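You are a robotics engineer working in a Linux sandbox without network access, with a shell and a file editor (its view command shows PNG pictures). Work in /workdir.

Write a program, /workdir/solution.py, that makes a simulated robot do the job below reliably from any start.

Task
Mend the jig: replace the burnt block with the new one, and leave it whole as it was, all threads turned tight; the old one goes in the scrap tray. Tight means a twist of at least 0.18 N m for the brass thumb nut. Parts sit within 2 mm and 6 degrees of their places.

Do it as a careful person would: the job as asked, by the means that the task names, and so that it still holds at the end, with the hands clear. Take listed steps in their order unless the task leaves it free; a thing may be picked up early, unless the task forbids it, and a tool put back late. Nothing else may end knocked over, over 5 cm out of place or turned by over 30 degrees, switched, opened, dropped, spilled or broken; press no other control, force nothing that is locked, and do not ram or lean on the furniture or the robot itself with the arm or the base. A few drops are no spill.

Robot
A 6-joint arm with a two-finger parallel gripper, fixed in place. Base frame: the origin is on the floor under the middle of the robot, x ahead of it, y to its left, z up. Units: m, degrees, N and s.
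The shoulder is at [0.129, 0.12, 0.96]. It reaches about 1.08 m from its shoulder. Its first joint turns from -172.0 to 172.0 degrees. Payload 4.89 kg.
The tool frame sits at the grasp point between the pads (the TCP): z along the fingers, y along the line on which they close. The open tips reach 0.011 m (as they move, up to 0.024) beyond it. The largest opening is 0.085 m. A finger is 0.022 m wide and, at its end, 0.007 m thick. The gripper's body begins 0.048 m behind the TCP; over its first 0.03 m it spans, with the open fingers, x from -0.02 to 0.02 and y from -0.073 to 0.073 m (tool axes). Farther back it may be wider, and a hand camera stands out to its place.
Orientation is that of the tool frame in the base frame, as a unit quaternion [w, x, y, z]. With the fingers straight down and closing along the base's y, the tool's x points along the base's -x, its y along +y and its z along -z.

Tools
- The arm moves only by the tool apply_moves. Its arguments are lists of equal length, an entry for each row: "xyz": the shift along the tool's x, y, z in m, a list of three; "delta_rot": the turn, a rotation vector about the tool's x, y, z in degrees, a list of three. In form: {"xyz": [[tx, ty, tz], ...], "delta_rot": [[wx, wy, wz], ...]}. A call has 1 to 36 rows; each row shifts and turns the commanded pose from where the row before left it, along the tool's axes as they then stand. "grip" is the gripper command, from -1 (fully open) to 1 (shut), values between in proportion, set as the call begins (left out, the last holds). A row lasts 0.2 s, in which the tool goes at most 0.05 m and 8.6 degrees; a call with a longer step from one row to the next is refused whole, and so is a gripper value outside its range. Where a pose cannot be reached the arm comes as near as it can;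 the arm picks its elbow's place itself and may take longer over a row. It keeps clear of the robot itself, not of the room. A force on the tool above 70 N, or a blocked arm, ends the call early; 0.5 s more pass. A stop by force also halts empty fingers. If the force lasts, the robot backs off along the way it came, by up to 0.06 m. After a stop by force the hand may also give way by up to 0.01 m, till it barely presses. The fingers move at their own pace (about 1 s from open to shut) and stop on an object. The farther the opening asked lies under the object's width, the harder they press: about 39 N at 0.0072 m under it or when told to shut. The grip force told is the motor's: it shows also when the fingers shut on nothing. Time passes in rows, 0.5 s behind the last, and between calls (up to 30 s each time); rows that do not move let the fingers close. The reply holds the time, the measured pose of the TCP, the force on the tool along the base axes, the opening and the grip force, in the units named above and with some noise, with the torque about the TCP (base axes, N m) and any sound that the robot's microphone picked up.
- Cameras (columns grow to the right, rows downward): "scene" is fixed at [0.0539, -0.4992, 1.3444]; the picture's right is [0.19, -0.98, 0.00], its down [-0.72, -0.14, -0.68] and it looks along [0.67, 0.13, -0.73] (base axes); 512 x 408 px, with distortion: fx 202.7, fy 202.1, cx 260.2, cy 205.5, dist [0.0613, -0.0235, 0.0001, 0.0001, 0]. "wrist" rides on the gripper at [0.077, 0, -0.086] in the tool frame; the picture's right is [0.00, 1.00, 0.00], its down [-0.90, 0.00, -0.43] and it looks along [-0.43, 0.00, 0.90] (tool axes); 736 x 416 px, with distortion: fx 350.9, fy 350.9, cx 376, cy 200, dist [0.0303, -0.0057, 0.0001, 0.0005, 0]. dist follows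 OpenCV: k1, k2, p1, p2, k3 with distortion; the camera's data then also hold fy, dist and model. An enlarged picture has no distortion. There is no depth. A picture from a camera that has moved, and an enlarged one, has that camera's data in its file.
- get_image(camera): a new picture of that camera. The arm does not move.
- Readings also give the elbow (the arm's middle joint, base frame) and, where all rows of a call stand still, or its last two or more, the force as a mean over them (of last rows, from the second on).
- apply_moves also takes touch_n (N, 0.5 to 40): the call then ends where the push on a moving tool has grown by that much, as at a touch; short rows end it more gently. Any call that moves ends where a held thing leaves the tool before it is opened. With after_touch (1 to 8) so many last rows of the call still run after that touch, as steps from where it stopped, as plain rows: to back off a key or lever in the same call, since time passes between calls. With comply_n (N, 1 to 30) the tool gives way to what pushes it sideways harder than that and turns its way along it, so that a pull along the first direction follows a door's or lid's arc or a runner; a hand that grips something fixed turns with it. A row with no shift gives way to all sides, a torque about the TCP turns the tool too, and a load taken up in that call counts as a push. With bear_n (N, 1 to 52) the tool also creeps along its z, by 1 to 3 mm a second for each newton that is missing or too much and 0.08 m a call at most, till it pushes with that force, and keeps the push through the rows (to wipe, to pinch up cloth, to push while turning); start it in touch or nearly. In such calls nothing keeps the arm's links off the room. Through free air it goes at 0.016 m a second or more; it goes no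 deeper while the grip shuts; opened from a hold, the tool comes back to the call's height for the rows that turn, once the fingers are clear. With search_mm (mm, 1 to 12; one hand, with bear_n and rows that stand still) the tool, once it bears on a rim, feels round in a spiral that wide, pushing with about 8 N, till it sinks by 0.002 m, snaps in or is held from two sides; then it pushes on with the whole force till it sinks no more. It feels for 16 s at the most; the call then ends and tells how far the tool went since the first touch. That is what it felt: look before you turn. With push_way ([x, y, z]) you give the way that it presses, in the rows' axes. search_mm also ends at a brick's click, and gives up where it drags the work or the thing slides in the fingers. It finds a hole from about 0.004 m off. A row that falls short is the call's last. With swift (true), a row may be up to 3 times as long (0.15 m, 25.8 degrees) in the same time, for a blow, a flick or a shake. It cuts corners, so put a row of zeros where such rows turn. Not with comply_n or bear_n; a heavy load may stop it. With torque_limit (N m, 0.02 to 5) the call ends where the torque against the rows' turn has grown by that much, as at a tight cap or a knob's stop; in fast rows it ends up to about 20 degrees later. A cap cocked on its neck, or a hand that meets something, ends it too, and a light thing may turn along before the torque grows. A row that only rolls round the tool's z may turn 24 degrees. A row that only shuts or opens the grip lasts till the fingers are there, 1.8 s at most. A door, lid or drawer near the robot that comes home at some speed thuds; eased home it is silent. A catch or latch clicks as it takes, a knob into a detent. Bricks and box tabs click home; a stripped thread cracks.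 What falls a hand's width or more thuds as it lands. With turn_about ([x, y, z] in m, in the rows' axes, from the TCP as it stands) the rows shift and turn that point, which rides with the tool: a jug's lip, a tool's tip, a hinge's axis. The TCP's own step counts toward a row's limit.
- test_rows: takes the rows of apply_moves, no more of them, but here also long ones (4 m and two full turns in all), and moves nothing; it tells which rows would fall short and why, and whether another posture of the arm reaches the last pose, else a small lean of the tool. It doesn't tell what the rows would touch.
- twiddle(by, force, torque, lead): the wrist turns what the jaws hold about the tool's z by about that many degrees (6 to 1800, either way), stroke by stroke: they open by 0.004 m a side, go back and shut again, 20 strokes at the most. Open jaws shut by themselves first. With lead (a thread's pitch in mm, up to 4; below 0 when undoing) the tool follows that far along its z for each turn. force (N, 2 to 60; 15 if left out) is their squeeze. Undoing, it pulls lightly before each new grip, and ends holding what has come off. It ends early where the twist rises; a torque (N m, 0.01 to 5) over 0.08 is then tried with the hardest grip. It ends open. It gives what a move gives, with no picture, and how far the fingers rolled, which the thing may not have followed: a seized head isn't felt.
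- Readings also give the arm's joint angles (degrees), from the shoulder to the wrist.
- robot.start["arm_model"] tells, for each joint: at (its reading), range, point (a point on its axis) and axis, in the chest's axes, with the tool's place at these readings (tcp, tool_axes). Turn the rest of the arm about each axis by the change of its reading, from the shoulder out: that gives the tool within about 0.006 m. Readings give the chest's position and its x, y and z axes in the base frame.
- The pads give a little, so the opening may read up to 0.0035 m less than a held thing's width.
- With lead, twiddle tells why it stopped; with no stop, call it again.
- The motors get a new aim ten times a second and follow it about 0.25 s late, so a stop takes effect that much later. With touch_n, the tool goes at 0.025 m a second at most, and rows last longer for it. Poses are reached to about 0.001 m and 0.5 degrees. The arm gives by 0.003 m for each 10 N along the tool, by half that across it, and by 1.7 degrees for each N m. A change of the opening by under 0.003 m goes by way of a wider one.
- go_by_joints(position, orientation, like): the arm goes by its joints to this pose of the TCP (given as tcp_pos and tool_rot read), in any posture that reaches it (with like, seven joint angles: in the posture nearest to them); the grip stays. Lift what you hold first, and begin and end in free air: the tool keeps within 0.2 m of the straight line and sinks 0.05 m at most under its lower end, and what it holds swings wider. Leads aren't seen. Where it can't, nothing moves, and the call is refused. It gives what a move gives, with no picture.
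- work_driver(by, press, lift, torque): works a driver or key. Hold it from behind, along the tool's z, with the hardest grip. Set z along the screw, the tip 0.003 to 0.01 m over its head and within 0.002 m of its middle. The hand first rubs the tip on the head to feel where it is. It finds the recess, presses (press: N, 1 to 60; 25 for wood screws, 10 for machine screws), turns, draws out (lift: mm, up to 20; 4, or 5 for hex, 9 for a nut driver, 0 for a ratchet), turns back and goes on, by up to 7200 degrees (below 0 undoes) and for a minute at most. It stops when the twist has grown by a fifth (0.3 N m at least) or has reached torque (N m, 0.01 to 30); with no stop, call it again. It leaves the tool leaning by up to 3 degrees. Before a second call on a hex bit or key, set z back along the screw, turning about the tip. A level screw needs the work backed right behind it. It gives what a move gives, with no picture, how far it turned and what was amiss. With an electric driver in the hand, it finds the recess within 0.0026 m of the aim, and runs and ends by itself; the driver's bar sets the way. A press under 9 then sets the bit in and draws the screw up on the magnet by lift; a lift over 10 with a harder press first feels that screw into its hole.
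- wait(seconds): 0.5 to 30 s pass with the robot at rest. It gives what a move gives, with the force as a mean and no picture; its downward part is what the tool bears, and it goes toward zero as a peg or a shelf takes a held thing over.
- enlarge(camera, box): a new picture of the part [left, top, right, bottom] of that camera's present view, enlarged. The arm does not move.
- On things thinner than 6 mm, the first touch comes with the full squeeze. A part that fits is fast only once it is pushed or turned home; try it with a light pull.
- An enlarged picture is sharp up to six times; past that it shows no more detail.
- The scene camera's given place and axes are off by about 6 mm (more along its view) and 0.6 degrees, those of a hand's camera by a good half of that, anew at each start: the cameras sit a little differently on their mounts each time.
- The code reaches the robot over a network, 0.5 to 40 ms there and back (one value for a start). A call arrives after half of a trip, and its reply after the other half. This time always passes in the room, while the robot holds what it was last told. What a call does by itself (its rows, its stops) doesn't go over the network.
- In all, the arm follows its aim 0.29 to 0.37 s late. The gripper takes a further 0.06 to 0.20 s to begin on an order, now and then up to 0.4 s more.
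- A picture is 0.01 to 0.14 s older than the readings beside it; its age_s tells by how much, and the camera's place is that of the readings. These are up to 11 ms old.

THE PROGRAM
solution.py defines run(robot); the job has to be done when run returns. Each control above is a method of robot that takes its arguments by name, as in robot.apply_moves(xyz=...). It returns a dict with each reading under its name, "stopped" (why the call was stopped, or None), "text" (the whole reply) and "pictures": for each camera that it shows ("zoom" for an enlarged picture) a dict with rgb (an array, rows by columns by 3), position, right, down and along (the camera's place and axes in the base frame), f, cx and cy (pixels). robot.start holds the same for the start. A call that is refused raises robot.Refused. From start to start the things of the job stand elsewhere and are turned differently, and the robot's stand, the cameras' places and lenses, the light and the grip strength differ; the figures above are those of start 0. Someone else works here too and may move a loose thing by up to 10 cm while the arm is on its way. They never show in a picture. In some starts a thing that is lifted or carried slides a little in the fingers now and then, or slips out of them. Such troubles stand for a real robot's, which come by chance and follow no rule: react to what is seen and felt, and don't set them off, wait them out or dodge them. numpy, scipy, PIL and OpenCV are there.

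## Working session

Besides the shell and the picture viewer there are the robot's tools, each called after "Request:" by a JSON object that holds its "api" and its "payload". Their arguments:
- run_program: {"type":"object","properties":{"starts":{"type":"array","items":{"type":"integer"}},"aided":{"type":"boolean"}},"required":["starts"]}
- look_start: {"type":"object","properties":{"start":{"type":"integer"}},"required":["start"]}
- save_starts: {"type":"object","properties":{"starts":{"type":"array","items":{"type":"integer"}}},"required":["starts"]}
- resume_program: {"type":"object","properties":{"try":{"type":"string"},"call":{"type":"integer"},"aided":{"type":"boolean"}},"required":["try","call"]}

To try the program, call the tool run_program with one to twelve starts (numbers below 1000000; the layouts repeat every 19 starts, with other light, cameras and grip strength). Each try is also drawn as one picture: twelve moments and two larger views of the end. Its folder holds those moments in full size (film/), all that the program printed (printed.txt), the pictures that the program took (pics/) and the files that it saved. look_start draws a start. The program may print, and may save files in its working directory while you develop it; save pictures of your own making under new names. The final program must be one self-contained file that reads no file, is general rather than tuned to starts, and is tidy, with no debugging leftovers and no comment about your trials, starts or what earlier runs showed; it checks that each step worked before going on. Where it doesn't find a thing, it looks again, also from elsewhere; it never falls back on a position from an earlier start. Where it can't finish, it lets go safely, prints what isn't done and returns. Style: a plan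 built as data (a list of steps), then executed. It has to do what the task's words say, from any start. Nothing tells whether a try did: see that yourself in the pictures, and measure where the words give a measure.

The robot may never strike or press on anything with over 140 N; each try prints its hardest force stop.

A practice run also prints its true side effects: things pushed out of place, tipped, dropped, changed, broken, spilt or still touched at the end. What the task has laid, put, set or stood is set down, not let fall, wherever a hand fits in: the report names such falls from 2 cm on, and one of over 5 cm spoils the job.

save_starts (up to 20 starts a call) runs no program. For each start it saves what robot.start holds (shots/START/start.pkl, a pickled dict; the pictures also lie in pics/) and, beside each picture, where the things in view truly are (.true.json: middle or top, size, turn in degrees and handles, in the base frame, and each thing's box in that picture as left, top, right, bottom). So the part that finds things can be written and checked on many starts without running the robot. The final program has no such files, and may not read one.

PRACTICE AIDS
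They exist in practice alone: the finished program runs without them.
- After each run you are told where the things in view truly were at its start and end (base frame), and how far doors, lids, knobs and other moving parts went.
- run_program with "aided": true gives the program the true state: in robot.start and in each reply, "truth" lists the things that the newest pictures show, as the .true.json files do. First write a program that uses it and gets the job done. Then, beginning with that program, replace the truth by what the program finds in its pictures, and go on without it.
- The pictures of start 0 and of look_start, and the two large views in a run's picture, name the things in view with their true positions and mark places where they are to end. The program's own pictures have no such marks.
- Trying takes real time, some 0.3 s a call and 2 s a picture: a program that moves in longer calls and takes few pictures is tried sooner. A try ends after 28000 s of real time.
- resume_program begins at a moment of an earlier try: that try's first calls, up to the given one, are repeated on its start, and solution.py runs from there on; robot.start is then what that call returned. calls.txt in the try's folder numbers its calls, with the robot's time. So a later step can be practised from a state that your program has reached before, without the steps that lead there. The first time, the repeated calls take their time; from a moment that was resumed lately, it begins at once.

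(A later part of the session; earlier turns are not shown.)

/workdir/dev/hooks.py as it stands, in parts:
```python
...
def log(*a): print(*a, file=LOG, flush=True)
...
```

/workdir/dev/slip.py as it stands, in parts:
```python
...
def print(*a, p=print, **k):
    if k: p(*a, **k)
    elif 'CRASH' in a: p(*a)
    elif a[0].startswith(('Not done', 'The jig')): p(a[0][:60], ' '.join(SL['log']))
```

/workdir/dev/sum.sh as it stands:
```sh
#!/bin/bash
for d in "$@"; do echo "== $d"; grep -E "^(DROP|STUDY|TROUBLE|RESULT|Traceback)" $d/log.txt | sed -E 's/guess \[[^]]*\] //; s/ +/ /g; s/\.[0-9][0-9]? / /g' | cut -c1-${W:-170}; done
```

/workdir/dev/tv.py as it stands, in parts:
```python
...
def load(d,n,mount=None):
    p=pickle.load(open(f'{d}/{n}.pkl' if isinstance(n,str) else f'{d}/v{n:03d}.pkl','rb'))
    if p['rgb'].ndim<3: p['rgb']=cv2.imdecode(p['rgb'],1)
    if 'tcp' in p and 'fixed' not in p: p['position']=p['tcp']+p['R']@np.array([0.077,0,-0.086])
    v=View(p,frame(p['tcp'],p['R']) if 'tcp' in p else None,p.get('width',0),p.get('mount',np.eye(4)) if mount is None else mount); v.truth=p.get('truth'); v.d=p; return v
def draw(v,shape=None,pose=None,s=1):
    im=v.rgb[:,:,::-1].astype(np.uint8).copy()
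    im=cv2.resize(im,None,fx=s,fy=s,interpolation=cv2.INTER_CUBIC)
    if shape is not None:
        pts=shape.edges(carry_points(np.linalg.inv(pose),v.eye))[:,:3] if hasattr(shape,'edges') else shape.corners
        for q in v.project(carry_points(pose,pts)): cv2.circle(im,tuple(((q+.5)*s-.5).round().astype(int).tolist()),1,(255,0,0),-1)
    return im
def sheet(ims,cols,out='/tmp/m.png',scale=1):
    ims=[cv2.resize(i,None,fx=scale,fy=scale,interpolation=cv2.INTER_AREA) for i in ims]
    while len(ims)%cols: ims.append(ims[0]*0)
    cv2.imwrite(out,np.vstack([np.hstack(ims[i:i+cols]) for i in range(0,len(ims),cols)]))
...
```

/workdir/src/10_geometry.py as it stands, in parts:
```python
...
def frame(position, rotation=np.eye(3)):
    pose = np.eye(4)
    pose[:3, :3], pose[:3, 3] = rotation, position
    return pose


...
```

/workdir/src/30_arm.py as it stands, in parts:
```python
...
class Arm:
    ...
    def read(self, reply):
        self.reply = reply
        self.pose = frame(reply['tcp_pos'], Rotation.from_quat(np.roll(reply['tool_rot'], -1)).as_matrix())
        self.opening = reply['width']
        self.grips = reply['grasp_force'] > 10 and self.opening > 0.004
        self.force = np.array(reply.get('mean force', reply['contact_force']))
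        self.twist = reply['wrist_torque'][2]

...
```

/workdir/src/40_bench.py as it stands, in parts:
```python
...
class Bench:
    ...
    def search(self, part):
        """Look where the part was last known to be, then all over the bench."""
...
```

Request:
{"api": "run_program", "payload": {"starts": [1,3,4,7,10,11,12,8,9,13,15,16], "aided": true}}

```text
start 1: the program ran to its end; ended at 1938 s after 718 calls; force stops 0; side effects: none; picture: runs/029_start1/film.png
truly, at the start (base frame, m): orange clamp plate middle [0.7, -0.56, 0.797], turned 180.0 degrees; new block middle [0.678, -0.427, 0.765], turned -108.0 degrees; brass thumb nut middle [0.748, -0.56, 0.81], turned -180.0 degrees; brass thumb nut middle [0.652, -0.56, 0.81], turned -180.0 degrees; scrap tray top [0.402, -0.604, 0.754], turned -36.0 degrees; scrap tray middle [0.402, -0.604, 0.765], turned -36.0 degrees
truly, at the end (base frame, m): orange clamp plate middle [0.7, -0.56, 0.797], turned 179.0 degrees; new block middle [0.7, -0.56, 0.789], turned 0.0 degrees; brass thumb nut middle [0.586, -0.466, 0.757], turned 101.0 degrees; brass thumb nut middle [0.652, -0.561, 0.81], turned 31.0 degrees; burnt block middle [0.403, -0.605, 0.769], turned 144.0 degrees; scrap tray top [0.402, -0.604, 0.754], turned -36.0 degrees; scrap tray middle [0.402, -0.604, 0.765], turned -36.0 degrees
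Not done: screw on the near nut; screw on the far nut; tight r nut ok 160s block ok 82s FAIL 1421s

start 3: the program ran to its end; ended at 712 s after 433 calls; force stops 1, the hardest at 70 N; side effects: none; picture: runs/029_start3/film.png
truly, at the start (base frame, m): orange clamp plate middle [0.785, 0.205, 0.797], turned -135.0 degrees; new block middle [0.893, 0.15, 0.765], turned 111.0 degrees; brass thumb nut middle [0.819, 0.239, 0.81], turned -135.0 degrees; brass thumb nut middle [0.751, 0.171, 0.81], turned -135.0 degrees; burnt block middle [0.785, 0.205, 0.789], turned -135.0 degrees; scrap tray top [0.614, 0.031, 0.754], turned 106.0 degrees; scrap tray middle [0.614, 0.031, 0.765], turned 106.0 degrees
truly, at the end (base frame, m): orange clamp plate middle [0.711, 0.282, 0.755], turned -130.0 degrees; new block middle [0.893, 0.15, 0.765], turned 111.0 degrees; brass thumb nut middle [0.812, 0.065, 0.757], turned -17.0 degrees; brass thumb nut middle [0.674, 0.3, 0.757], turned 125.0 degrees; burnt block middle [0.785, 0.205, 0.789], turned -135.0 degrees; scrap tray top [0.614, 0.031, 0.754], turned 106.0 degrees; scrap tray middle [0.614, 0.031, 0.765], turned 106.0 degrees
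Not done: take off the plate; put the burnt block in the scr r nut ok 154s r nut ok 159s plate FAIL 345s

start 4: the program ran to its end; ended at 2332 s after 1424 calls; force stops 0; side effects: none; picture: runs/029_start4/film.png
truly, at the start (base frame, m): orange clamp plate middle [0.65, -0.56, 0.797], turned 180.0 degrees; new block middle [0.454, -0.553, 0.765], turned -138.0 degrees; brass thumb nut middle [0.698, -0.56, 0.81], turned -180.0 degrees; brass thumb nut middle [0.602, -0.56, 0.81], turned -180.0 degrees; burnt block middle [0.65, -0.56, 0.789], turned 180.0 degrees; scrap tray top [0.388, -0.656, 0.754], turned 175.0 degrees
truly, at the end (base frame, m): orange clamp plate middle [0.65, -0.56, 0.797], turned 180.0 degrees; new block middle [0.65, -0.56, 0.789], turned 0.0 degrees; brass thumb nut middle [0.842, -0.541, 0.757], turned 161.0 degrees; brass thumb nut middle [0.602, -0.56, 0.81], turned -127.0 degrees; burnt block middle [0.39, -0.657, 0.769], turned 175.0 degrees; scrap tray top [0.388, -0.656, 0.754], turned 175.0 degrees; scrap tray middle [0.388, -0.656, 0.765], turned 175.0 degrees
Not done: screw on the far nut; tighten the near nut; tighte r nut ok 170s block ok 89s block ok 122s plate ok 130s r nut ok 267s FAIL 1342s

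start 7: the program ran to its end; ended at 922 s after 541 calls; force stops 0; side effects: none; picture: runs/029_start7/film.png
truly, at the start (base frame, m): orange clamp plate middle [0.6, -0.56, 0.797], turned 180.0 degrees; new block middle [0.522, -0.636, 0.765], turned -124.0 degrees; brass thumb nut middle [0.648, -0.56, 0.81], turned -180.0 degrees; brass thumb nut middle [0.552, -0.56, 0.81], turned -180.0 degrees; burnt block middle [0.6, -0.56, 0.789], turned 180.0 degrees; scrap tray top [0.354, -0.526, 0.754], turned 127.0 degrees; scrap tray middle [0.354, -0.526, 0.765], turned 127.0 degrees
truly, at the end (base frame, m): orange clamp plate middle [0.6, -0.56, 0.797], turned -180.0 degrees; new block middle [0.6, -0.56, 0.789], turned 1.0 degrees; brass thumb nut middle [0.648, -0.56, 0.81], turned -157.0 degrees; brass thumb nut middle [0.552, -0.56, 0.81], turned 59.0 degrees; burnt block middle [0.354, -0.526, 0.769], turned 126.0 degrees; scrap tray top [0.354, -0.526, 0.754], turned 127.0 degrees; scrap tray middle [0.354, -0.526, 0.765], turned 127.0 degrees
The jig is mended. plate ok 72s block ok 79s block ok 82s r nut ok 173s

start 10: the program ran to its end; ended at 1019 s after 619 calls; force stops 0; side effects: none; picture: runs/029_start10/film.png
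truly, at the start (base frame, m): orange clamp plate middle [0.82, 0.17, 0.797], turned -135.0 degrees; new block middle [0.755, 0.027, 0.765], turned -131.0 degrees; brass thumb nut middle [0.854, 0.204, 0.81], turned -135.0 degrees; brass thumb nut middle [0.786, 0.136, 0.81], turned -135.0 degrees; burnt block middle [0.82, 0.17, 0.789], turned -135.0 degrees; scrap tray top [0.611, -0.092, 0.754], turned -142.0 degrees
truly, at the end (base frame, m): orange clamp plate middle [0.821, 0.17, 0.797], turned -135.0 degrees; new block middle [0.82, 0.17, 0.789], turned -135.0 degrees; brass thumb nut middle [0.854, 0.204, 0.81], turned -107.0 degrees; brass thumb nut middle [0.786, 0.136, 0.81], turned -174.0 degrees; burnt block middle [0.607, -0.094, 0.769], turned -141.0 degrees; scrap tray top [0.611, -0.092, 0.754], turned -142.0 degrees; scrap tray middle [0.611, -0.092, 0.765], turned -142.0 degrees
The jig is mended. r nut ok 144s r nut ok 149s plate ok 68s block ok 143s block ok 81s

start 11: the program ran to its end; ended at 1035 s after 601 calls; force stops 0; side effects: none; picture: runs/029_start11/film.png
truly, at the start (base frame, m): orange clamp plate middle [0.75, -0.51, 0.797], turned 180.0 degrees; new block middle [0.614, -0.46, 0.765], turned -81.0 degrees; brass thumb nut middle [0.798, -0.51, 0.81], turned -180.0 degrees; brass thumb nut middle [0.702, -0.51, 0.81], turned -180.0 degrees; burnt block middle [0.75, -0.51, 0.789], turned 180.0 degrees; scrap tray top [0.481, -0.563, 0.754], turned -159.0 degrees; scrap tray middle [0.481, -0.563, 0.765], turned -159.0 degrees
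truly, at the end (base frame, m): orange clamp plate middle [0.75, -0.51, 0.797], turned -180.0 degrees; new block middle [0.75, -0.51, 0.789], turned 0.0 degrees; brass thumb nut middle [0.798, -0.51, 0.81], turned -68.0 degrees; brass thumb nut middle [0.702, -0.51, 0.81], turned 67.0 degrees; burnt block middle [0.487, -0.56, 0.769], turned 21.0 degrees; scrap tray top [0.481, -0.563, 0.754], turned -159.0 degrees; scrap tray middle [0.481, -0.563, 0.765], turned -159.0 degrees
The jig is mended. r nut ok 144s r nut ok 149s plate ok 72s block ok 92s r nut ok 221s

start 12: the program ran to its end; ended at 996 s after 576 calls; force stops 0; side effects: none; picture: runs/029_start12/film.png
truly, at the start (base frame, m): orange clamp plate middle [0.65, -0.61, 0.797], turned 180.0 degrees; new block middle [0.495, -0.626, 0.765], turned 59.0 degrees; brass thumb nut middle [0.698, -0.61, 0.81], turned -180.0 degrees; brass thumb nut middle [0.602, -0.61, 0.81], turned -180.0 degrees; burnt block middle [0.65, -0.61, 0.789], turned 180.0 degrees; scrap tray top [0.355, -0.711, 0.754], turned 174.0 degrees
truly, at the end (base frame, m): orange clamp plate middle [0.65, -0.61, 0.797], turned 180.0 degrees; new block middle [0.65, -0.61, 0.789], turned 180.0 degrees; brass thumb nut middle [0.698, -0.61, 0.81], turned -173.0 degrees; brass thumb nut middle [0.602, -0.61, 0.81], turned 120.0 degrees; burnt block middle [0.356, -0.711, 0.769], turned 175.0 degrees; scrap tray top [0.355, -0.711, 0.754], turned 174.0 degrees; scrap tray middle [0.355, -0.711, 0.765], turned 174.0 degrees
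The jig is mended. r nut ok 154s plate ok 70s block ok 91s block ok 92s plate ok 89s

start 8: the program ran to its end; ended at 964 s after 611 calls; force stops 0; side effects: none; picture: runs/029_start8/film.png
truly, at the start (base frame, m): orange clamp plate middle [0.65, -0.51, 0.797], turned 180.0 degrees; new block middle [0.519, -0.374, 0.765], turned 96.0 degrees; brass thumb nut middle [0.698, -0.51, 0.81], turned -180.0 degrees; brass thumb nut middle [0.602, -0.51, 0.81], turned -180.0 degrees; burnt block middle [0.65, -0.51, 0.789], turned 180.0 degrees; scrap tray top [0.472, -0.591, 0.754], turned 103.0 degrees; scrap tray middle [0.472, -0.591, 0.765], turned 103.0 degrees
truly, at the end (base frame, m): orange clamp plate middle [0.65, -0.51, 0.797], turned 180.0 degrees; new block middle [0.519, -0.374, 0.765], turned 96.0 degrees; brass thumb nut middle [0.67, -0.398, 0.763], turned 114.0 degrees; brass thumb nut middle [0.648, -0.405, 0.757], turned 105.0 degrees; burnt block middle [0.65, -0.51, 0.789], turned -180.0 degrees; scrap tray top [0.472, -0.591, 0.754], turned 103.0 degrees; scrap tray middle [0.472, -0.591, 0.765], turned 103.0 degrees
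Not done: take off the far nut; take off the plate; put the  r nut FAIL 808s

start 9: the program ran to its end; ended at 931 s after 542 calls; force stops 0; side effects: none; picture: runs/029_start9/film.png
truly, at the start (base frame, m): orange clamp plate middle [0.6, -0.56, 0.797], turned 180.0 degrees; new block middle [0.604, -0.68, 0.765], turned 76.0 degrees; brass thumb nut middle [0.648, -0.56, 0.81], turned -180.0 degrees; brass thumb nut middle [0.552, -0.56, 0.81], turned -180.0 degrees; burnt block middle [0.6, -0.56, 0.789], turned 180.0 degrees; scrap tray top [0.303, -0.649, 0.754], turned 154.0 degrees; scrap tray middle [0.303, -0.649, 0.765], turned 154.0 degrees
truly, at the end (base frame, m): orange clamp plate middle [0.6, -0.56, 0.797], turned -180.0 degrees; new block middle [0.6, -0.56, 0.789], turned -180.0 degrees; brass thumb nut middle [0.648, -0.56, 0.81], turned -128.0 degrees; brass thumb nut middle [0.552, -0.56, 0.81], turned -103.0 degrees; burnt block middle [0.305, -0.65, 0.769], turned 155.0 degrees; scrap tray top [0.303, -0.649, 0.754], turned 154.0 degrees; scrap tray middle [0.303, -0.649, 0.765], turned 154.0 degrees
The jig is mended. r nut ok 149s plate ok 63s block ok 89s r nut ok 186s

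start 13: the program ran to its end; ended at 1125 s after 693 calls; force stops 0; side effects: none; picture: runs/029_start13/film.png
truly, at the start (base frame, m): orange clamp plate middle [0.785, 0.134, 0.797], turned -135.0 degrees; new block middle [0.723, 0.224, 0.765], turned -50.0 degrees; brass thumb nut middle [0.819, 0.168, 0.81], turned -135.0 degrees; brass thumb nut middle [0.751, 0.1, 0.81], turned -135.0 degrees; burnt block middle [0.785, 0.134, 0.789], turned -135.0 degrees; scrap tray top [0.687, -0.118, 0.754], turned -142.0 degrees
truly, at the end (base frame, m): orange clamp plate middle [0.785, 0.135, 0.797], turned -135.0 degrees; new block middle [0.785, 0.134, 0.789], turned 45.0 degrees; brass thumb nut middle [0.819, 0.168, 0.81], turned -127.0 degrees; brass thumb nut middle [0.751, 0.1, 0.81], turned -67.0 degrees; burnt block middle [0.688, -0.118, 0.769], turned -142.0 degrees; scrap tray top [0.687, -0.118, 0.754], turned -142.0 degrees; scrap tray middle [0.687, -0.118, 0.765], turned -142.0 degrees
The jig is mended. r nut ok 142s plate ok 79s block ok 80s block ok 263s plate ok 73s

start 15: the program ran to its end; ended at 667 s after 344 calls; force stops 0; side effects: none; picture: runs/029_start15/film.png
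truly, at the start (base frame, m): orange clamp plate middle [0.65, -0.56, 0.797], turned 180.0 degrees; new block middle [0.476, -0.659, 0.765], turned -133.0 degrees; brass thumb nut middle [0.698, -0.56, 0.81], turned -180.0 degrees; brass thumb nut middle [0.602, -0.56, 0.81], turned -180.0 degrees; burnt block middle [0.65, -0.56, 0.789], turned 180.0 degrees; scrap tray top [0.482, -0.466, 0.754], turned -112.0 degrees; scrap tray middle [0.482, -0.466, 0.765], turned -112.0 degrees
truly, at the end (base frame, m): orange clamp plate middle [0.65, -0.56, 0.797], turned 180.0 degrees; new block middle [0.476, -0.659, 0.765], turned -133.0 degrees; brass thumb nut middle [0.778, -0.605, 0.757], turned 104.0 degrees; brass thumb nut middle [0.648, -0.458, 0.757], turned 35.0 degrees; burnt block middle [0.65, -0.56, 0.789], turned 180.0 degrees; scrap tray top [0.482, -0.466, 0.754], turned -112.0 degrees; scrap tray middle [0.482, -0.466, 0.765], turned -112.0 degrees
Not done: take off the far nut; take off the plate; put the  r nut ok 153s r nut FAIL 458s

start 16: the program ran to its end; ended at 1283 s after 869 calls; force stops 0; side effects: none; picture: runs/029_start16/film.png
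truly, at the start (base frame, m): orange clamp plate middle [0.65, -0.56, 0.797], turned 180.0 degrees; new block middle [0.476, -0.627, 0.765], turned 122.0 degrees; brass thumb nut middle [0.698, -0.56, 0.81], turned -180.0 degrees; brass thumb nut middle [0.602, -0.56, 0.81], turned -180.0 degrees; burnt block middle [0.65, -0.56, 0.789], turned 180.0 degrees; scrap tray top [0.365, -0.61, 0.754], turned -102.0 degrees; scrap tray middle [0.365, -0.61, 0.765], turned -102.0 degrees
truly, at the end (base frame, m): orange clamp plate middle [0.65, -0.56, 0.797], turned -180.0 degrees; new block middle [0.476, -0.627, 0.765], turned 122.0 degrees; brass thumb nut middle [0.66, -0.47, 0.757], turned -151.0 degrees; brass thumb nut middle [0.643, -0.447, 0.757], turned -24.0 degrees; burnt block middle [0.65, -0.56, 0.789], turned 180.0 degrees; scrap tray top [0.365, -0.61, 0.754], turned -102.0 degrees; scrap tray middle [0.365, -0.61, 0.765], turned -102.0 degrees
Not done: take off the far nut; take off the plate; put the  r nut ok 149s r nut FAIL 1079s
```

```bash
cd /workdir; for s in 1 4 8; do W=150 dev/sum.sh runs/029_start$s | awk 'NR<=1 || 1' | tail -n +1 | awk '{k=$0; gsub(/view [0-9]+/,"",k); if(!(k in seen)){seen[k]=1; print}}' | tail -22; done
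```

```text
== runs/029_start1
DROP near nut view 12 t 137
TROUBLE dropped
STUDY near nut view 19 True got [ 618 -630 756.14] tilt 174 true ([0.618, -0.63, 0.757], 180, [0.75, 0.765])
STUDY near nut view 28 True got [ 591 -660 756.18] tilt 175 true ([0.591, -0.66, 0.757], 180, [0.75, 0.765])
RESULT lay_aside ('near nut',) True 160s
DROP burnt block view 32 t 365
STUDY burnt block view 39 True got [ 700 -559 783 ] tilt 1 true ([0.7, -0.56, 0.79], 0, [0.775, 0.805])
RESULT scrap ('burnt block',) True 82s
TROUBLE the near nut is not down on the plate
RESULT screw_on ('near nut',) False 1421s
DROP burnt block view 33 t 387
STUDY burnt block view 40 True got [ 390 -652 763.28] tilt 1 true ([0.391, -0.653, 0.769], 0, [0.754, 0.783])
RESULT scrap ('burnt block',) True 89s
DROP new block view 54 t 474
STUDY new block view 61 True got [ 583 -531 785.35] tilt 90 true ([0.578, -0.531, 0.786], 90, [0.774, 0.798])
RESULT fit ('new block',) True 122s
DROP plate view 82 t 596
STUDY plate view 89 True got [ 544 -501 772.23] tilt 20 true ([0.544, -0.501, 0.772], 20, [0.75, 0.794])
RESULT fit ('plate',) True 130s
TROUBLE stopped in row 8: the held thing left the tool; the commanded pose is now the measured one
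STUDY near nut view 116 True got [ 653 -464 757.14] tilt 5 true ([0.653, -0.464, 0.757], 0, [0.75, 0.765])
DROP near nut view 120 t 761
STUDY near nut view 127 True got [ 634 -450 757.35] tilt 175 true ([0.635, -0.451, 0.757], 180, [0.75, 0.765])
STUDY near nut view 136 True got [ 646 -433 757.79] tilt 0 true ([0.647, -0.433, 0.757], 0, [0.75, 0.765])
RESULT screw_on ('near nut',) True 267s
TROUBLE the far nut is not on its stud
STUDY far nut view 163 True got [ 792 -551 757.83] tilt 178 true ([0.793, -0.551, 0.757], 180, [0.75, 0.765])
TROUBLE there was no room to take the far nut
STUDY far nut view 170 True got [ 769 -551 756.77] tilt 178 true ([0.77, -0.552, 0.757], 180, [0.75, 0.765])
STUDY far nut view 177 False got [ 769 -551 756.77] tilt 178 true ([0.842, -0.541, 0.757], 180, [0.75, 0.765])
TROUBLE the far nut is not to be seen
RESULT screw_on ('far nut',) False 1342s
== runs/029_start8
DROP far nut view 16 t 243
TROUBLE dropped
STUDY far nut view 23 False got [ 643 -472 819.71] tilt 0 true ([0.648, -0.405, 0.757], 0, [0.75, 0.765])
TROUBLE the far nut is not to be seen
RESULT lay_aside ('far nut',) False 808s
```

```bash
cd /workdir; for s in 3 15 16; do W=150 dev/sum.sh runs/029_start$s | awk '{k=$0; gsub(/view [0-9]+/,"",k); if(!(k in seen)){seen[k]=1; print}}' | head -22; done
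```

```text
== runs/029_start3
DROP near nut view 12 t 133
TROUBLE dropped
STUDY near nut view 19 True got [734 206 787 ] tilt 89 true ([0.735, 0.206, 0.788], 90, [0.771, 0.805])
STUDY near nut view 28 True got [700 276 757 ] tilt 0 true ([0.7, 0.276, 0.757], 0, [0.75, 0.765])
RESULT lay_aside ('near nut',) True 154s
DROP far nut view 28 t 301
STUDY far nut view 35 True got [839 171 764.26] tilt 90 true ([0.839, 0.171, 0.764], 90, [0.747, 0.781])
RESULT lay_aside ('far nut',) True 159s
DROP plate view 39 t 380
STUDY plate view 46 True got [711 236 766.49] tilt 28 true ([0.711, 0.237, 0.767], 28, [0.75, 0.783])
TROUBLE stopped in row 1: the force on the tool passed its limit at 70 N (the readings are from after the stop); the commanded pose is now the measure
TROUBLE there was no room to take the plate
STUDY plate view 57 True got [724 256 755 ] tilt 0 true ([0.725, 0.257, 0.755], 0, [0.75, 0.76])
STUDY plate view 64 True got [736 267 755 ] tilt 0 true ([0.736, 0.268, 0.755], 0, [0.75, 0.76])
STUDY plate view 71 True got [716 251 755 ] tilt 0 true ([0.716, 0.251, 0.755], 0, [0.75, 0.76])
STUDY plate view 78 True got [706 239 755 ] tilt 0 true ([0.706, 0.24, 0.755], 0, [0.75, 0.76])
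STUDY plate view 85 True got [720 252 755 ] tilt 0 true ([0.72, 0.253, 0.755], 0, [0.75, 0.76])
STUDY plate view 92 True got [732 264 755 ] tilt 0 true ([0.732, 0.264, 0.755], 0, [0.75, 0.76])
STUDY plate view 99 False got [732 264 755 ] tilt 0 true ([0.711, 0.282, 0.755], 0, [0.75, 0.76])
TROUBLE the plate is not to be seen
RESULT lay_aside ('plate',) False 345s
== runs/029_start15
DROP near nut view 12 t 148
TROUBLE dropped
STUDY near nut view 19 True got [ 646 -465 757 ] tilt 0 true ([0.647, -0.466, 0.757], 0, [0.75, 0.765])
RESULT lay_aside ('near nut',) True 153s
DROP far nut view 23 t 291
STUDY far nut view 30 True got [ 778 -605 756.42] tilt 178 true ([0.778, -0.605, 0.757], 180, [0.75, 0.765])
TROUBLE the arm falls short
STUDY far nut view 37 True got [ 778 -605 756.59] tilt 178 true ([0.778, -0.605, 0.757], 180, [0.75, 0.765])
STUDY far nut view 44 True got [ 778 -605 756.57] tilt 178 true ([0.778, -0.605, 0.757], 180, [0.75, 0.765])
STUDY far nut view 51 True got [ 778 -605 756.39] tilt 178 true ([0.778, -0.605, 0.757], 180, [0.75, 0.765])
STUDY far nut view 58 True got [ 778 -605 756 ] tilt 178 true ([0.778, -0.605, 0.757], 180, [0.75, 0.765])
STUDY far nut view 65 True got [ 778 -605 756.94] tilt 178 true ([0.778, -0.605, 0.757], 180, [0.75, 0.765])
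STUDY far nut view 72 True got [ 779 -605 756.15] tilt 177 true ([0.778, -0.605, 0.757], 180, [0.75, 0.765])
STUDY far nut view 79 True got [ 778 -605 757.09] tilt 178 true ([0.778, -0.605, 0.757], 180, [0.75, 0.765])
STUDY far nut view 86 True got [ 778 -605 756.71] tilt 178 true ([0.778, -0.605, 0.757], 180, [0.75, 0.765])
RESULT lay_aside ('far nut',) False 458s
== runs/029_start16
DROP near nut view 12 t 137
TROUBLE dropped
STUDY near nut view 19 True got [ 614 -520 786.52] tilt 89 true ([0.614, -0.521, 0.788], 90, [0.77, 0.806])
RESULT lay_aside ('near nut',) True 149s
DROP far nut view 23 t 290
STUDY far nut view 30 False got [ 643 -522 818.16] tilt 0 true ([0.66, -0.47, 0.757], 0, [0.75, 0.765])
TROUBLE the far nut is not to be seen
RESULT lay_aside ('far nut',) False 1079s
```

```bash
cd /workdir; d=runs/029_start1; n=$(grep -n "TROUBLE the near nut is not down" $d/log.txt | head -1 | cut -d: -f1); sed -n "$((n-12)),$((n+1))p" $d/log.txt | cut -c1-200; grep "edges Nut" $d/log.txt | tail -10 | cut -c1-200; grep "edges Clamped" $d/log.txt
```

```text
354 t675 swing_back.roll.follow r14 p[ 651.6 -559.5  828.4] h-102.9 l[ 0.2 -0. ] F[-0.5  0.3  0.1] T[0.02 0.03 0.02] w36.6 g0 
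355 t680 stroke.roll.follow r19 p[ 651.1 -560.   828.3] h16.7 l[0.1 0. ] F[-0.6 -0.1  0. ] T[0.01 0.04 0.01] w27.0 g34 
356 t683 swing_back.roll.follow r14 p[ 651.5 -559.9  829.3] h-103.1 l[-0.1 -0.2] F[ 0.3 -0.1 -0.3] T[-0.01  0.   -0.01] w36.4 g0 
357 t688 stroke.roll.follow r19 p[ 650.9 -559.8  828.3] h17.0 l[-0.1 -0.2] F[-0.2  0.3 -0.5] T[-0.02 -0.04  0.  ] w27.0 g42 
358 t692 swing_back.roll.follow r14 p[ 651.9 -559.1  829. ] h-103.1 l[-0.2  0. ] F[ 0.  -0.6 -0.3] T[ 0.   -0.01  0.  ] w36.4 g0 
359 t693 let_go.set_opening.follow r1 p[ 651.9 -559.1  829. ] h-103.1 l[-0.2  0. ] F[-0.  0. -0.] T[0.   0.   0.03] w50.3 g0 
360 t694 rise.move.follow r1 p[ 651.1 -558.7  867.4] h-103.1 l[-0.2  0.1] F[-0.7  0.3  0.5] T[-0.01 -0.01  0.03] w50.0 g0 
361 t698 go.move.follow r15 p[ 651.3 -560.4  867.3] h-223.2 l[0.  0.1] F[-0.7  0.1  0.5] T[ 0.02 -0.03 -0.01] w85.1 g0 
362 t699 look_from.look.rest r0 p[ 651.3 -560.5  867.2] h-223.1 l[0.  0.1] F[-0.2 -0.1  0.4] T[-0.04  0.    0.  ] w85.1 g0 
   view 79 is_down.look_from.look
   view 80 is_down.confirm.look_closer
   edges Nut at [ 651.75 -560.13  808.17] yaw -179.9 moved [ 0.2   0.17 -1.56 -0.    0.   -0.  ] share 0.41
TROUBLE the near nut is not down on the plate
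365 t700 carry_out.regroup.rest r0 p[ 651.3 -560.5  867.2] h-223.1 l[0.  0.1] F[ 0.1  0.1 -0.1] T[ 0.02 -0.03  0.01] w85.1 g0 
   edges Nut at [ 651.75 -560.13  808.17] yaw -179.9 moved [ 0.2   0.17 -1.56 -0.    0.   -0.  ] share 0.41
   edges Nut at [ 651.77 -560.01  805.46] yaw -179.9 moved [ 0.18  0.04 -4.27 -0.    0.    0.  ] share 0.60
   edges Nut at [ 651.77 -560.09  806.14] yaw -179.9 moved [ 0.18  0.13 -3.59 -0.    0.    0.  ] share 0.53
   edges Nut at [ 651.79 -560.07  807.96] yaw -179.9 moved [ 0.16  0.11 -1.77 -0.    0.   -0.  ] share 0.46
   edges Nut at [ 652.06 -559.74  805.6 ] yaw -179.9 moved [-0.11 -0.22 -4.13  0.   -0.   -0.  ] share 0.54
   edges Nut at [ 651.8  -559.96  805.29] yaw -179.9 moved [ 0.15 -0.   -4.43  0.    0.    0.  ] share 0.58
   edges Nut at [ 651.92 -559.91  805.99] yaw -179.9 moved [ 0.04 -0.06 -3.74  0.    0.   -0.  ] share 0.48
   edges Nut at [ 651.85 -560.06  807.97] yaw -179.9 moved [ 0.1   0.1  -1.76 -0.    0.    0.  ] share 0.40
   edges Nut at [ 652.04 -559.78  805.99] yaw -179.9 moved [-0.09 -0.18 -3.74  0.   -0.    0.  ] share 0.58
   edges Nut at [ 651.69 -560.1   805.72] yaw -179.9 moved [ 0.26  0.14 -4.01 -0.    0.    0.  ] share 0.54
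   edges ClampedPlate at [ 697.89 -562.63  794.57] yaw 179.7 moved [ 2.84 -3.08  9.2   0.    0.   -0.21] share 1.00
   edges ClampedPlate at [ 699.63 -560.34  796.26] yaw -179.9 moved [-1.73 -2.3   1.69 -0.    0.    0.38] share 0.87
   edges ClampedPlate at [ 699.95 -559.91  797.23] yaw -179.9 moved [-0.32 -0.43  0.97 -0.    0.01 -0.05] share 0.93
```

```bash
cd /workdir; d=runs/029_start1; n=$(grep -n "STEP screw_on" $d/log.txt | head -1 | cut -d: -f1); sed -n "$((n+14)),$((n+60))p" $d/log.txt | cut -c1-170; cat > /tmp/a.py <<'EOF'
exec(open('dev/tv.py').read())
d='runs/029_start1'
v=load(d,80); w=load(d,79)
home=v.d['jig']@frame((0.048,0,0.0125))
print([(t['name'],t['centre'],t['tilt'],t['foot_top_z']) for t in v.truth if 'nut' in t['name'] or 'plate' in t['name']])
sheet([cv2.resize(draw(w),(736,416)),cv2.resize(draw(v,Nut,home),(736,416))],2)
EOF
python3 /tmp/a.py
```

```text
306 t527 grasp.feel.follow r8 p[ 589.8 -657.9  803.3] h-226.7 l[-0.1 -0.2] F[-0.9 -0.4  0.7] T[-0.04  0.02 -0.04] w27.2 g42 
307 t528 examine.look.rest r0 p[ 589.8 -657.9  803.1] h-226.6 l[-0.1 -0.2] F[-0.  -0.  -0.6] T[ 0.    0.02 -0.05] w27.2 g42 
   view 73 pick_up.examine.look
   view 74 pick_up.examine.look_closer
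   edges Nut at [ 590.27 -658.45  782.36] yaw 133.4 moved [-0.64  0.07 -2.7  -0.01 -0.64 -0.  ] share 0.75
310 t530 carry.move.follow r1 p[ 589.2 -657.8  819.4] h-226.7 l[0. 0.] F[-0.1 -0.2 -0.6] T[ 0.03 -0.02 -0.02] w27.2 g42 
311 t536 go.carry.follow r16 p[ 652.3 -560.9  853.5] h-103.0 l[-0.2 -0.6] F[ 0.4 -0.3 -0.1] T[-0.03 -0.04 -0.03] w27.2 g42 
312 t537 go.move.follow r1 p[ 652.6 -560.9  848.1] h-103.1 l[-0.2 -0.6] F[-0.2 -0.3 -0.1] T[ 0.02 -0.02 -0.02] w27.2 g42 
313 t538 examine.look.rest r0 p[ 652.5 -560.9  848.2] h-103.1 l[-0.2 -0.6] F[ 0.   0.1 -0.5] T[-0.01  0.02  0.01] w27.2 g42 
   view 75 insert.examine.look
   view 76 insert.examine.look_closer
   edges Nut at [ 652.86 -559.61  826.34] yaw -103.1 moved [-0.46  0.15 -1.13 -0.01 -0.54 -0.  ] share 0.73
316 t539 insert.move.follow r1 p[ 651.  -561.   849.1] h-103.6 l[ 0.3 -0.4] F[-0.3 -0.2 -1. ] T[0. 0. 0.] w27.2 g42 
317 t541 insert.feel.follow r8 p[ 650.8 -561.1  839.5] h-103.6 l[ 0.3 -0.4] F[ 0.4  0.5 -0.2] T[0.03 0.02 0.  ] w27.2 g42 stopped in row 8: TOUCH
318 t542 examine.look.rest r0 p[ 650.8 -561.1  839.5] h-103.6 l[ 0.3 -0.4] F[ 0.3 -0.2  0.2] T[-0.01  0.01  0.02] w27.2 g41 
   view 77 insert.examine.look
   view 78 insert.examine.look_closer
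   edges Nut at [ 651.37 -559.78  817.7 ] yaw -103.6 moved [-0.18  0.13  0.07 -0.   -0.32 -0.  ] share 0.61
321 t544 start_thread.move.follow r1 p[ 650.8 -561.1  839.5] h-103.6 l[ 0.3 -0.4] F[-1.   0.3  2.5] T[ 0.02 -0.06 -0.01] w27.2 g41 
322 t548 stroke.roll.follow r19 p[ 650.6 -561.1  839.5] h16.3 l[0.6 0.4] F[-0.6  0.9  3.5] T[ 0.01 -0.06  0.  ] w27.2 g41 
323 t552 swing_back.roll.follow r14 p[ 649.8 -561.   833.9] h-103.1 l[ 0.1 -0.9] F[-0.1  0.1 -0.4] T[-0.03  0.01  0.01] w36.3 g0 
324 t557 stroke.roll.follow r19 p[ 651.9 -561.   833.5] h16.4 l[0.5 0.8] F[ 2.6 -1.8  1.7] T[-0.01 -0.09 -0.02] w29.2 g39 
325 t558 comes_away.feel.follow r4 p[ 651.8 -561.   833.8] h16.4 l[0.3 0.9] F[ 4.  -2.5  0. ] T[-0.05 -0.12  0.  ] w29.2 g39 stopped in row 4: TOUCH
326 t559 let_go.set_opening.follow r1 p[ 651.8 -561.   833.6] h16.3 l[0.3 0.9] F[ 0.3 -0.2  0.3] T[ 0.02  0.   -0.01] w43.7 g0 
327 t560 rise.move.follow r1 p[ 651.1 -560.4  868.3] h16.8 l[0.6 0.6] F[ 0.1 -0.3  0. ] T[ 0.   -0.01  0.  ] w43.7 g0 
328 t567 go.move.follow r31 p[ 651.3 -559.5  867.6] h-103.2 l[-0.  -0.3] F[0.1 0.6 0.8] T[-0.05  0.01  0.01] w40.6 g0 
329 t568 go.move.follow r1 p[ 651.2 -559.4  859. ] h-103.3 l[-0.  -0.3] F[-0.1  0.6  0.6] T[0.02 0.02 0.  ] w40.6 g0 
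330 t570 straddle.feel.follow r8 p[ 651.6 -560.   829.6] h-103.3 l[-0.  -0.3] F[ 0.5  0.3 -0.6] T[-0.01  0.05 -0.02] w40.6 g0 
331 t575 stroke.roll.follow r19 p[ 650.1 -558.4  830.7] h17.1 l[ 0.3 -0.2] F[-1.8  2.8  4.8] T[0.09 0.06 0.05] w28.6 g40 
332 t579 swing_back.roll.follow r14 p[ 651.5 -559.8  829. ] h-103.2 l[-0.1 -0.2] F[ 0.8 -0.3  0.6] T[-0.01  0.    0.01] w35.9 g0 
333 t584 stroke.roll.follow r19 p[ 652.2 -560.6  828.9] h16.4 l[-0.3 -0. ] F[ 2.7 -2.9  1. ] T[-0.07 -0.01  0.03] w28.9 g39 
334 t588 swing_back.roll.follow r14 p[ 651.2 -559.5  828.3] h-103.2 l[-0.  -0.2] F[ 1.   0.6 -0.5] T[ 0.01 -0.01  0.03] w36.5 g0 
335 t593 stroke.roll.follow r19 p[ 651.7 -559.7  828.4] h16.8 l[ 0.3 -0.2] F[ 0.4 -0.1 -0.6] T[0.04 0.06 0.  ] w27.0 g41 
336 t596 swing_back.roll.follow r14 p[ 651.6 -559.8  828.7] h-102.8 l[-0.3 -0.1] F[ 0.1  0.  -0.4] T[-0.05 -0.01  0.  ] w36.5 g0 
337 t601 stroke.roll.follow r19 p[ 652.  -559.9  828.8] h16.4 l[-0.1 -0. ] F[ 1.3 -0.2  2.7] T[0.01 0.   0.03] w27.2 g33 
338 t605 swing_back.roll.follow r14 p[ 651.9 -560.2  828.7] h-102.9 l[-0.1 -0.1] F[ 0.3 -1.4  0.7] T[ 0.01 -0.01  0.02] w36.5 g0 
339 t610 stroke.roll.follow r19 p[ 651.3 -560.3  828.7] h16.7 l[-0.1 -0. ] F[0.  0.2 2.7] T[-0.01  0.02  0.05] w27.3 g34 
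340 t613 swing_back.roll.follow r14 p[ 651.3 -559.9  828.8] h-103.2 l[-0.1 -0.2] F[-0.7 -1.1  0.1] T[ 0.01  0.01 -0.01] w36.7 g0 
341 t618 stroke.roll.follow r19 p[ 651.7 -560.2  828.6] h16.6 l[ 0.1 -0.2] F[0.5 0.8 3.1] T[ 0.06 -0.03 -0.01] w27.0 g34 
342 t622 swing_back.roll.follow r14 p[ 651.5 -560.3  828.2] h-103.1 l[-0.1 -0.1] F[0.2 0.  0.9] T[-0.01  0.    0.02] w36.2 g0 
343 t627 stroke.roll.follow r19 p[ 651.4 -560.1  828.4] h16.7 l[-0.   0.1] F[-0.3  0.1 -0.8] T[-0.01  0.02 -0.03] w27.0 g42 
344 t631 swing_back.roll.follow r14 p[ 651.5 -560.3  829. ] h-102.9 l[-0.3  0. ] F[ 0.7 -0.1  0.1] T[-0.01 -0.04  0.  ] w36.4 g0 
345 t636 stroke.roll.follow r19 p[ 651.5 -560.   828.8] h16.8 l[ 0.1 -0.1] F[-0.6 -0.9  3.7] T[-0.02  0.    0.04] w27.4 g34 
346 t639 swing_back.roll.follow r14 p[ 651.6 -559.9  829. ] h-103.1 l[-0.1 -0.2] F[ 0.4 -0.3 -0.6] T[ 0.   -0.01 -0.02] w36.3 g0 
347 t644 stroke.roll.follow r19 p[ 651.6 -560.5  829. ] h16.7 l[-0.1 -0.2] F[-0.3 -0.9  3.4] T[0.   0.   0.02] w27.2 g41 
348 t648 swing_back.roll.follow r14 p[ 651.3 -560.4  829.1] h-103.1 l[-0.1 -0.1] F[-0.8 -0.2 -0.6] T[0.02 0.   0.01] w36.4 g0 
349 t653 stroke.roll.follow r19 p[ 651.1 -559.9  829.2] h16.6 l[ 0.  -0.1] F[ 2.6 -3.3  2.7] T[-0.02 -0.03  0.03] w27.3 g34 
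[('orange clamp plate', [0.7, -0.56, 0.797], 0, [0.792, 0.802]), ('brass thumb nut', [0.586, -0.466, 0.757], 0, [0.75, 0.765]), ('brass thumb nut', [0.651, -0.56, 0.81], 180, [0.802, 0.817])]
```

View /tmp/m.png

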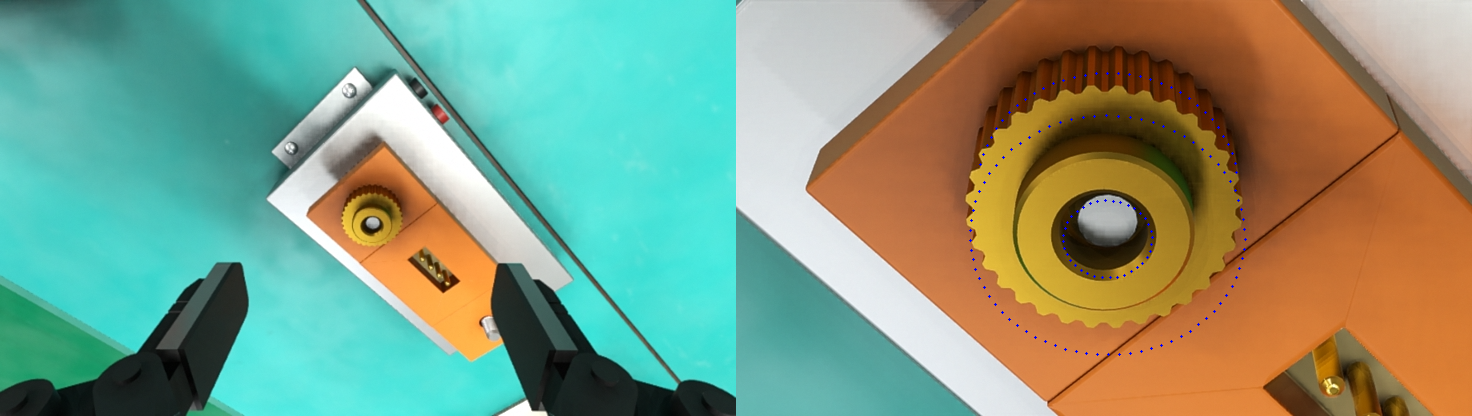

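```bash
cd /workdir; d=runs/029_start3; n=$(grep -n "passed its limit" $d/log.txt | head -1 | cut -d: -f1); sed -n "$((n-14)),$((n+3))p" $d/log.txt | cut -c1-175; grep -n "slide_clear" $d/log.txt | head -8 | cut -c1-190; echo; d=runs/029_start4; n=$(grep -n "TROUBLE the far nut is not on its" $d/log.txt | head -1 | cut -d: -f1); sed -n "$((n-16)),$((n))p" $d/log.txt | cut -c1-175;  grep -n "slide_clear" $d/log.txt | head -10 | cut -c1-190
```

```text
218 t395 look_from.look.rest r0 p[713.7 239.  887.1] h-99.8 l[0. 0.] F[-0.2  0.   0.1] T[-0.03 -0.04  0.  ] w85.2 g0 
   view 45 study.look_from.look
   view 46 search.study.look_closer
   edges Plate at [711.32 236.91 766.49] yaw -134.7 moved [ 0.6   0.67  1.1  -3.48  0.66 -0.21] share 0.95
   edges Plate at [711.32 236.91 766.48] yaw -134.7 moved [ 0.6  -0.67 -1.12 -3.25 -0.61  0.19] share 0.95
STUDY plate view 46 True guess [713.54 239.56 770.2 ] got [711.32 236.91 766.49] tilt 28 true ([0.711, 0.237, 0.767], 28, [0.75, 0.783])
222 t404 go.move.follow r6 p[676.9 240.6 867.1] h-134.7 l[27.8 -0.2] F[ 0.1 -0.6  0. ] T[ 0.02 -0.04 -0.03] w80.1 g0 
223 t405 go.move.follow r2 p[677.8 241.3 817.5] h-134.6 l[27.7 -0.1] F[ 0.6  0.4 -0.4] T[-0.01  0.02  0.02] w80.1 g0 
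224 t406 grasp.look.rest r0 p[677.8 241.2 817.6] h-134.6 l[27.7 -0.1] F[-0.  -0.2 -0.1] T[-0.02 -0.01  0.03] w80.1 g0 
   view 47 lay_aside.grasp.look
   view 48 grasp.confirm.look_closer
   edges Plate at [711.32 237.24 766.7 ] yaw -134.6 moved [-0.23 -0.11  0.29  0.    0.05  0.07] share 0.92
227 t407 grasp.move.follow r1 p[680.  238.9 811.5] h-134.6 l[27.7 -0.1] F[-0.1  0.4  0.3] T[0.   0.03 0.01] w67.9 g0 
228 t410 grasp.feel.follow r8 p[689.2 229.6 787.8] h-134.6 l[27.7 -0.1] F[-0.1  0.1 -0.3] T[0.01 0.01 0.  ] w67.9 g0 
229 t412 grasp.set_opening.follow r1 p[688.3 229.6 787.5] h-134.8 l[27.3  0.4] F[-0.9 -0.   8. ] T[ 0.    0.03 -0.05] w0.0 g29 stops so far: 1, the hardest at 70 N | stopped i
TROUBLE stopped in row 1: the force on the tool passed its limit at 70 N (the readings are from after the stop); the commanded pose is now the measured one
230 t413 carry_out.regroup.rest r0 p[688.2 229.4 787.7] h-134.8 l[27.3  0.4] F[-0.   0.1  0. ] T[0.06 0.01 0.  ] w0.0 g32 stops so far: 1, the hardest at 70 N
231 t415 regroup.set_opening.follow r1 p[688.2 229.4 787.7] h-134.8 l[27.3  0.4] F[ 0.1 -0.1 -0.1] T[0.   0.01 0.02] w10.1 g0 stops so far: 1, the hardest at 70 N
276:239 t428 slide_clear.feel.follow r10 p[708.5 242.  783.8] h-230.1 l[0.  0.1] F[0.7 0.1 1.3] T[ 0.02 -0.02  0.05] w0.3 g32 stops so far: 1, the hardest at 70 N | stopped in row 10: TOUCH
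277:240 t428 slide_clear.move.follow r1 p[708.5 242.  783.8] h-230.1 l[ 0.1 -0. ] F[-0.5  0.4  2.9] T[-0.01  0.03 -0.03] w0.3 g30 stops so far: 1, the hardest at 70 N
278:241 t431 slide_clear.feel.follow r8 p[731.5 261.3 783.8] h-229.9 l[0.2 0.2] F[-3.8  0.1  5.9] T[-0.07  0.04 -0.03] w0.3 g32 stops so far: 1, the hardest at 70 N
303:262 t464 slide_clear.feel.follow r9 p[724.5 257.1 783.7] h-230.1 l[ 0. -0.] F[ 0.  -0.2 -0.1] T[-0.01  0.02 -0.02] w0.1 g31 stops so far: 1, the hardest at 70 N | stopped in row 9: TOUCH
304:263 t464 slide_clear.move.follow r1 p[724.5 257.1 783.7] h-230.1 l[ 0. -0.] F[-1.8  0.4  4.4] T[-0.03  0.01  0.05] w0.1 g30 stops so far: 1, the hardest at 70 N
305:264 t467 slide_clear.feel.follow r8 p[747.3 275.5 783.9] h-230.1 l[ 0.1 -0. ] F[-1.6 -1.6  7. ] T[-0.02  0.02  0.01] w0.1 g30 stops so far: 1, the hardest at 70 N
330:285 t499 slide_clear.feel.follow r9 p[736.7 267.6 783.7] h-230.1 l[0.  0.1] F[-0.1  0.  -0.1] T[ 0.   -0.01  0.  ] w0.0 g32 stops so far: 1, the hardest at 70 N | stopped in row 9: TOUCH
331:286 t500 slide_clear.move.follow r1 p[736.7 267.7 783.7] h-230.1 l[0.  0.1] F[0.1 0.2 1.9] T[-0.03  0.    0.03] w0.0 g30 stops so far: 1, the hardest at 70 N

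593 t992 go.carry.follow r16 p[ 700.  -560.6  852.2] h-101.1 l[-0.  -0.5] F[-0.1  0.5 -0.8] T[ 0.03 -0.01 -0.01] w27.9 g43 
594 t992 go.move.follow r1 p[ 697.9 -561.1  847.9] h-101.1 l[-0.  -0.5] F[ 0.4  0.3 -0.2] T[ 0.01  0.01 -0.01] w27.9 g43 
595 t993 examine.look.rest r0 p[ 698.  -561.1  848. ] h-101.1 l[-0.  -0.5] F[ 0.2 -0.  -0.7] T[ 0.   -0.02  0.  ] w27.9 g42 
   view 153 insert.examine.look
   view 154 insert.examine.look_closer
   edges Nut at [ 698.19 -559.5   827.29] yaw -101.1 moved [-0.66 -0.1  -0.84 -0.   -0.58 -0.  ] share 0.69
598 t995 insert.move.follow r1 p[ 697.5 -562.3  847.8] h-101.1 l[ 0.1 -1. ] F[-0.7 -0.6  0.1] T[-0.04  0.    0.02] w27.9 g42 
599 t997 insert.feel.follow r8 p[ 697.9 -560.9  838.9] h-101.1 l[ 0.3 -0.9] F[0.4 0.1 0.4] T[-0.01  0.02  0.  ] w27.9 g43 stopped in row 8: TOUCH
600 t998 examine.look.rest r0 p[ 697.4 -559.8  839. ] h-101.1 l[ 0.3 -0.9] F[0.1 0.2 0.2] T[-0.01 -0.01  0.02] w27.9 g42 
   view 155 insert.examine.look
   view 156 insert.examine.look_closer
   edges Nut at [ 697.79 -557.78  817.55] yaw -101.1 moved [-0.27 -0.12 -0.76  0.   -0.31  0.  ] share 0.64
603 t999 start_thread.move.follow r1 p[ 697.3 -560.   839. ] h-101.1 l[ 0.2 -0.8] F[-0.1 -0.6  2.6] T[-0.01  0.04  0.04] w27.9 g43 
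604 t1004 stroke.roll.follow r19 p[ 697.7 -561.   838.8] h18.5 l[0.4 0.6] F[0.6 0.3 5. ] T[ 0.04 -0.02  0.02] w27.9 g42 
605 t1008 swing_back.roll.follow r14 p[ 697.5 -561.6  832.5] h-100.9 l[ 0.2 -0.9] F[ 0.  -0.3  0.3] T[ 0.01  0.   -0.02] w35.6 g0 
606 t1013 stroke.roll.follow r19 p[ 697.1 -561.   831.7] h18.9 l[0.6 0.8] F[ 0.3  0.2 -0.7] T[-0.02 -0.02 -0.01] w17.3 g0 
TROUBLE the far nut is not on its stud
740:627 t1053 slide_clear.feel.follow r11 p[ 792.9 -550.2  788.9] h-269.8 l[ 0.  -0.2] F[ 0.7 -0.5 -0.2] T[ 0.04 -0.01  0.01] w0.0 g33 stopped in row 10: TOUCH
741:628 t1054 slide_clear.move.follow r1 p[ 792.6 -550.7  788.9] h-269.8 l[-0.1 -0.2] F[0.7 0.4 3.8] T[0.01 0.   0.  ] w0.0 g33 
742:629 t1056 slide_clear.feel.follow r8 p[ 763.8 -551.6  788.7] h-269.8 l[-0.1 -0.2] F[1.9 0.6 3.4] T[ 0.03 -0.07 -0.05] w0.0 g31 
771:650 t1092 slide_clear.feel.follow r11 p[ 770.1 -551.8  780.7] h-229.5 l[ 0.1 -0. ] F[0.9 0.1 0.2] T[0.   0.01 0.01] w0.0 g33 
```

```bash
cd /workdir; ls shots | head -30 | tr '\n' ' '; python3 - <<'EOF'
import json,glob
for f in sorted(glob.glob('shots/0/**/*.true.json',recursive=True))[:1]:
    d=json.load(open(f)); T=d['things'] if isinstance(d,dict) else d
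    for t in T: print({k:v for k,v in t.items() if k in('name','centre','size','turn','top')})
EOF
grep -h -A1 "is_down.confirm" runs/02[6-9]_*/log.txt | grep edges | awk '{print $NF}' | sort -n | uniq -c | tr '\n' ' '
```

```text
0 1 10 11 12 13 14 15 16 17 18 2 3 4 5 6 7 8 9 {'name': 'orange clamp plate', 'centre': [0.65, -0.61, 0.797], 'size': [0.136, 0.052, 0.01]}
{'name': 'new block', 'centre': [0.507, -0.483, 0.765], 'size': [0.04, 0.024, 0.03]}
{'name': 'brass thumb nut', 'centre': [0.698, -0.61, 0.81], 'size': [0.028, 0.028, 0.015]}
{'name': 'brass thumb nut', 'centre': [0.602, -0.61, 0.81], 'size': [0.028, 0.028, 0.015]}
{'name': 'scrap tray', 'top': [0.463, -0.743, 0.754], 'size': [0.12, 0.1]}
      1 0.40       1 0.41       1 0.46       1 0.48       1 0.53       2 0.54       2 0.58       1 0.60       1 0.68       1 0.69       3 0.71       6 0.72      13 0.73      11 0.74      13 0.75      12 0.76      18 0.77      13 0.78      11 0.79       8 0.80       8 0.81       9 0.82       3 0.83       3 0.84 
```

```bash
cd /workdir; cat > /tmp/a.py <<'EOF'
exec(open('dev/tv.py').read())
import re
# true vs estimated in-hand nut pose for every examine
rows=[]
for d in sorted(glob.glob('runs/02[89]_*')):
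    L=open(d+'/log.txt').read().split('\n')
    for i,l in enumerate(L):
        m=re.match(r'\s+view (\d+) (\w+)\.examine\.look_closer',l)
        if m and 'edges Nut' in L[i+1]:
            e=np.array(re.search(r'at \[(.*?)\]',L[i+1])[1].split(),float); sh=float(L[i+1].split()[-1])
            p=pickle.load(open(f'{d}/v{int(m[1]):03d}.pkl','rb'))
            T=[t for t in p['truth'] if 'nut' in t['name']]
            if not T: continue
            t=min(T,key=lambda t:np.linalg.norm(np.array(t['centre'])*1e3-e))
            loc=p['R'].T@(e-np.array(t['centre'])*1e3)
            rows.append((d[5:],int(m[1]),m[2],loc,t['tilt'],sh,t['centre'][2],p['tcp'][2]-t['centre'][2]))
A=np.array([r[3] for r in rows if r[4]<20])
print(len(rows),A.mean(0),A.std(0))
for r in rows:
    if r[0]=='029_start4' or abs(r[3][2])>1.9 or r[4]>3: print(r[0],r[1],r[2],r[3].round(1),r[4],r[5],r[6],round(r[7]*1e3,1))
EOF
python3 /tmp/a.py
```

```text
109 [ 0.28 -0.11 -0.32] [0.43 0.34 0.55]
029_start1 74 pick_up [ 2.3 -0.2  2.6] 180 0.75 0.785 18.1
029_start1 76 insert [ 1.6 -0.2  3.6] 180 0.73 0.83 18.2
029_start1 78 insert [1.9 0.2 3.3] 180 0.61 0.821 18.5
029_start4 120 pick_up [-1.  -0.5  1.2] 0 0.89 0.786 19.9
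029_start4 140 pick_up [ 0.3 -0.7 -0.4] 0 1.0 0.785 18.4
029_start4 142 insert [ 1.   0.3 -0.6] 0 0.95 0.828 18.3
029_start4 144 insert [ 0.8  0.1 -0.8] 0 0.91 0.817 18.6
029_start4 152 pick_up [ 2.5 -0.2  2.1] 180 0.71 0.786 17.8
029_start4 154 insert [2.6 0.3 2.7] 180 0.69 0.83 18.0
029_start4 156 insert [ 1.8 -0.1  3.4] 179 0.64 0.821 18.0
029_start9 91 pick_up [-0.2  0.1  0.3] 18 0.8 0.84 17.5
```

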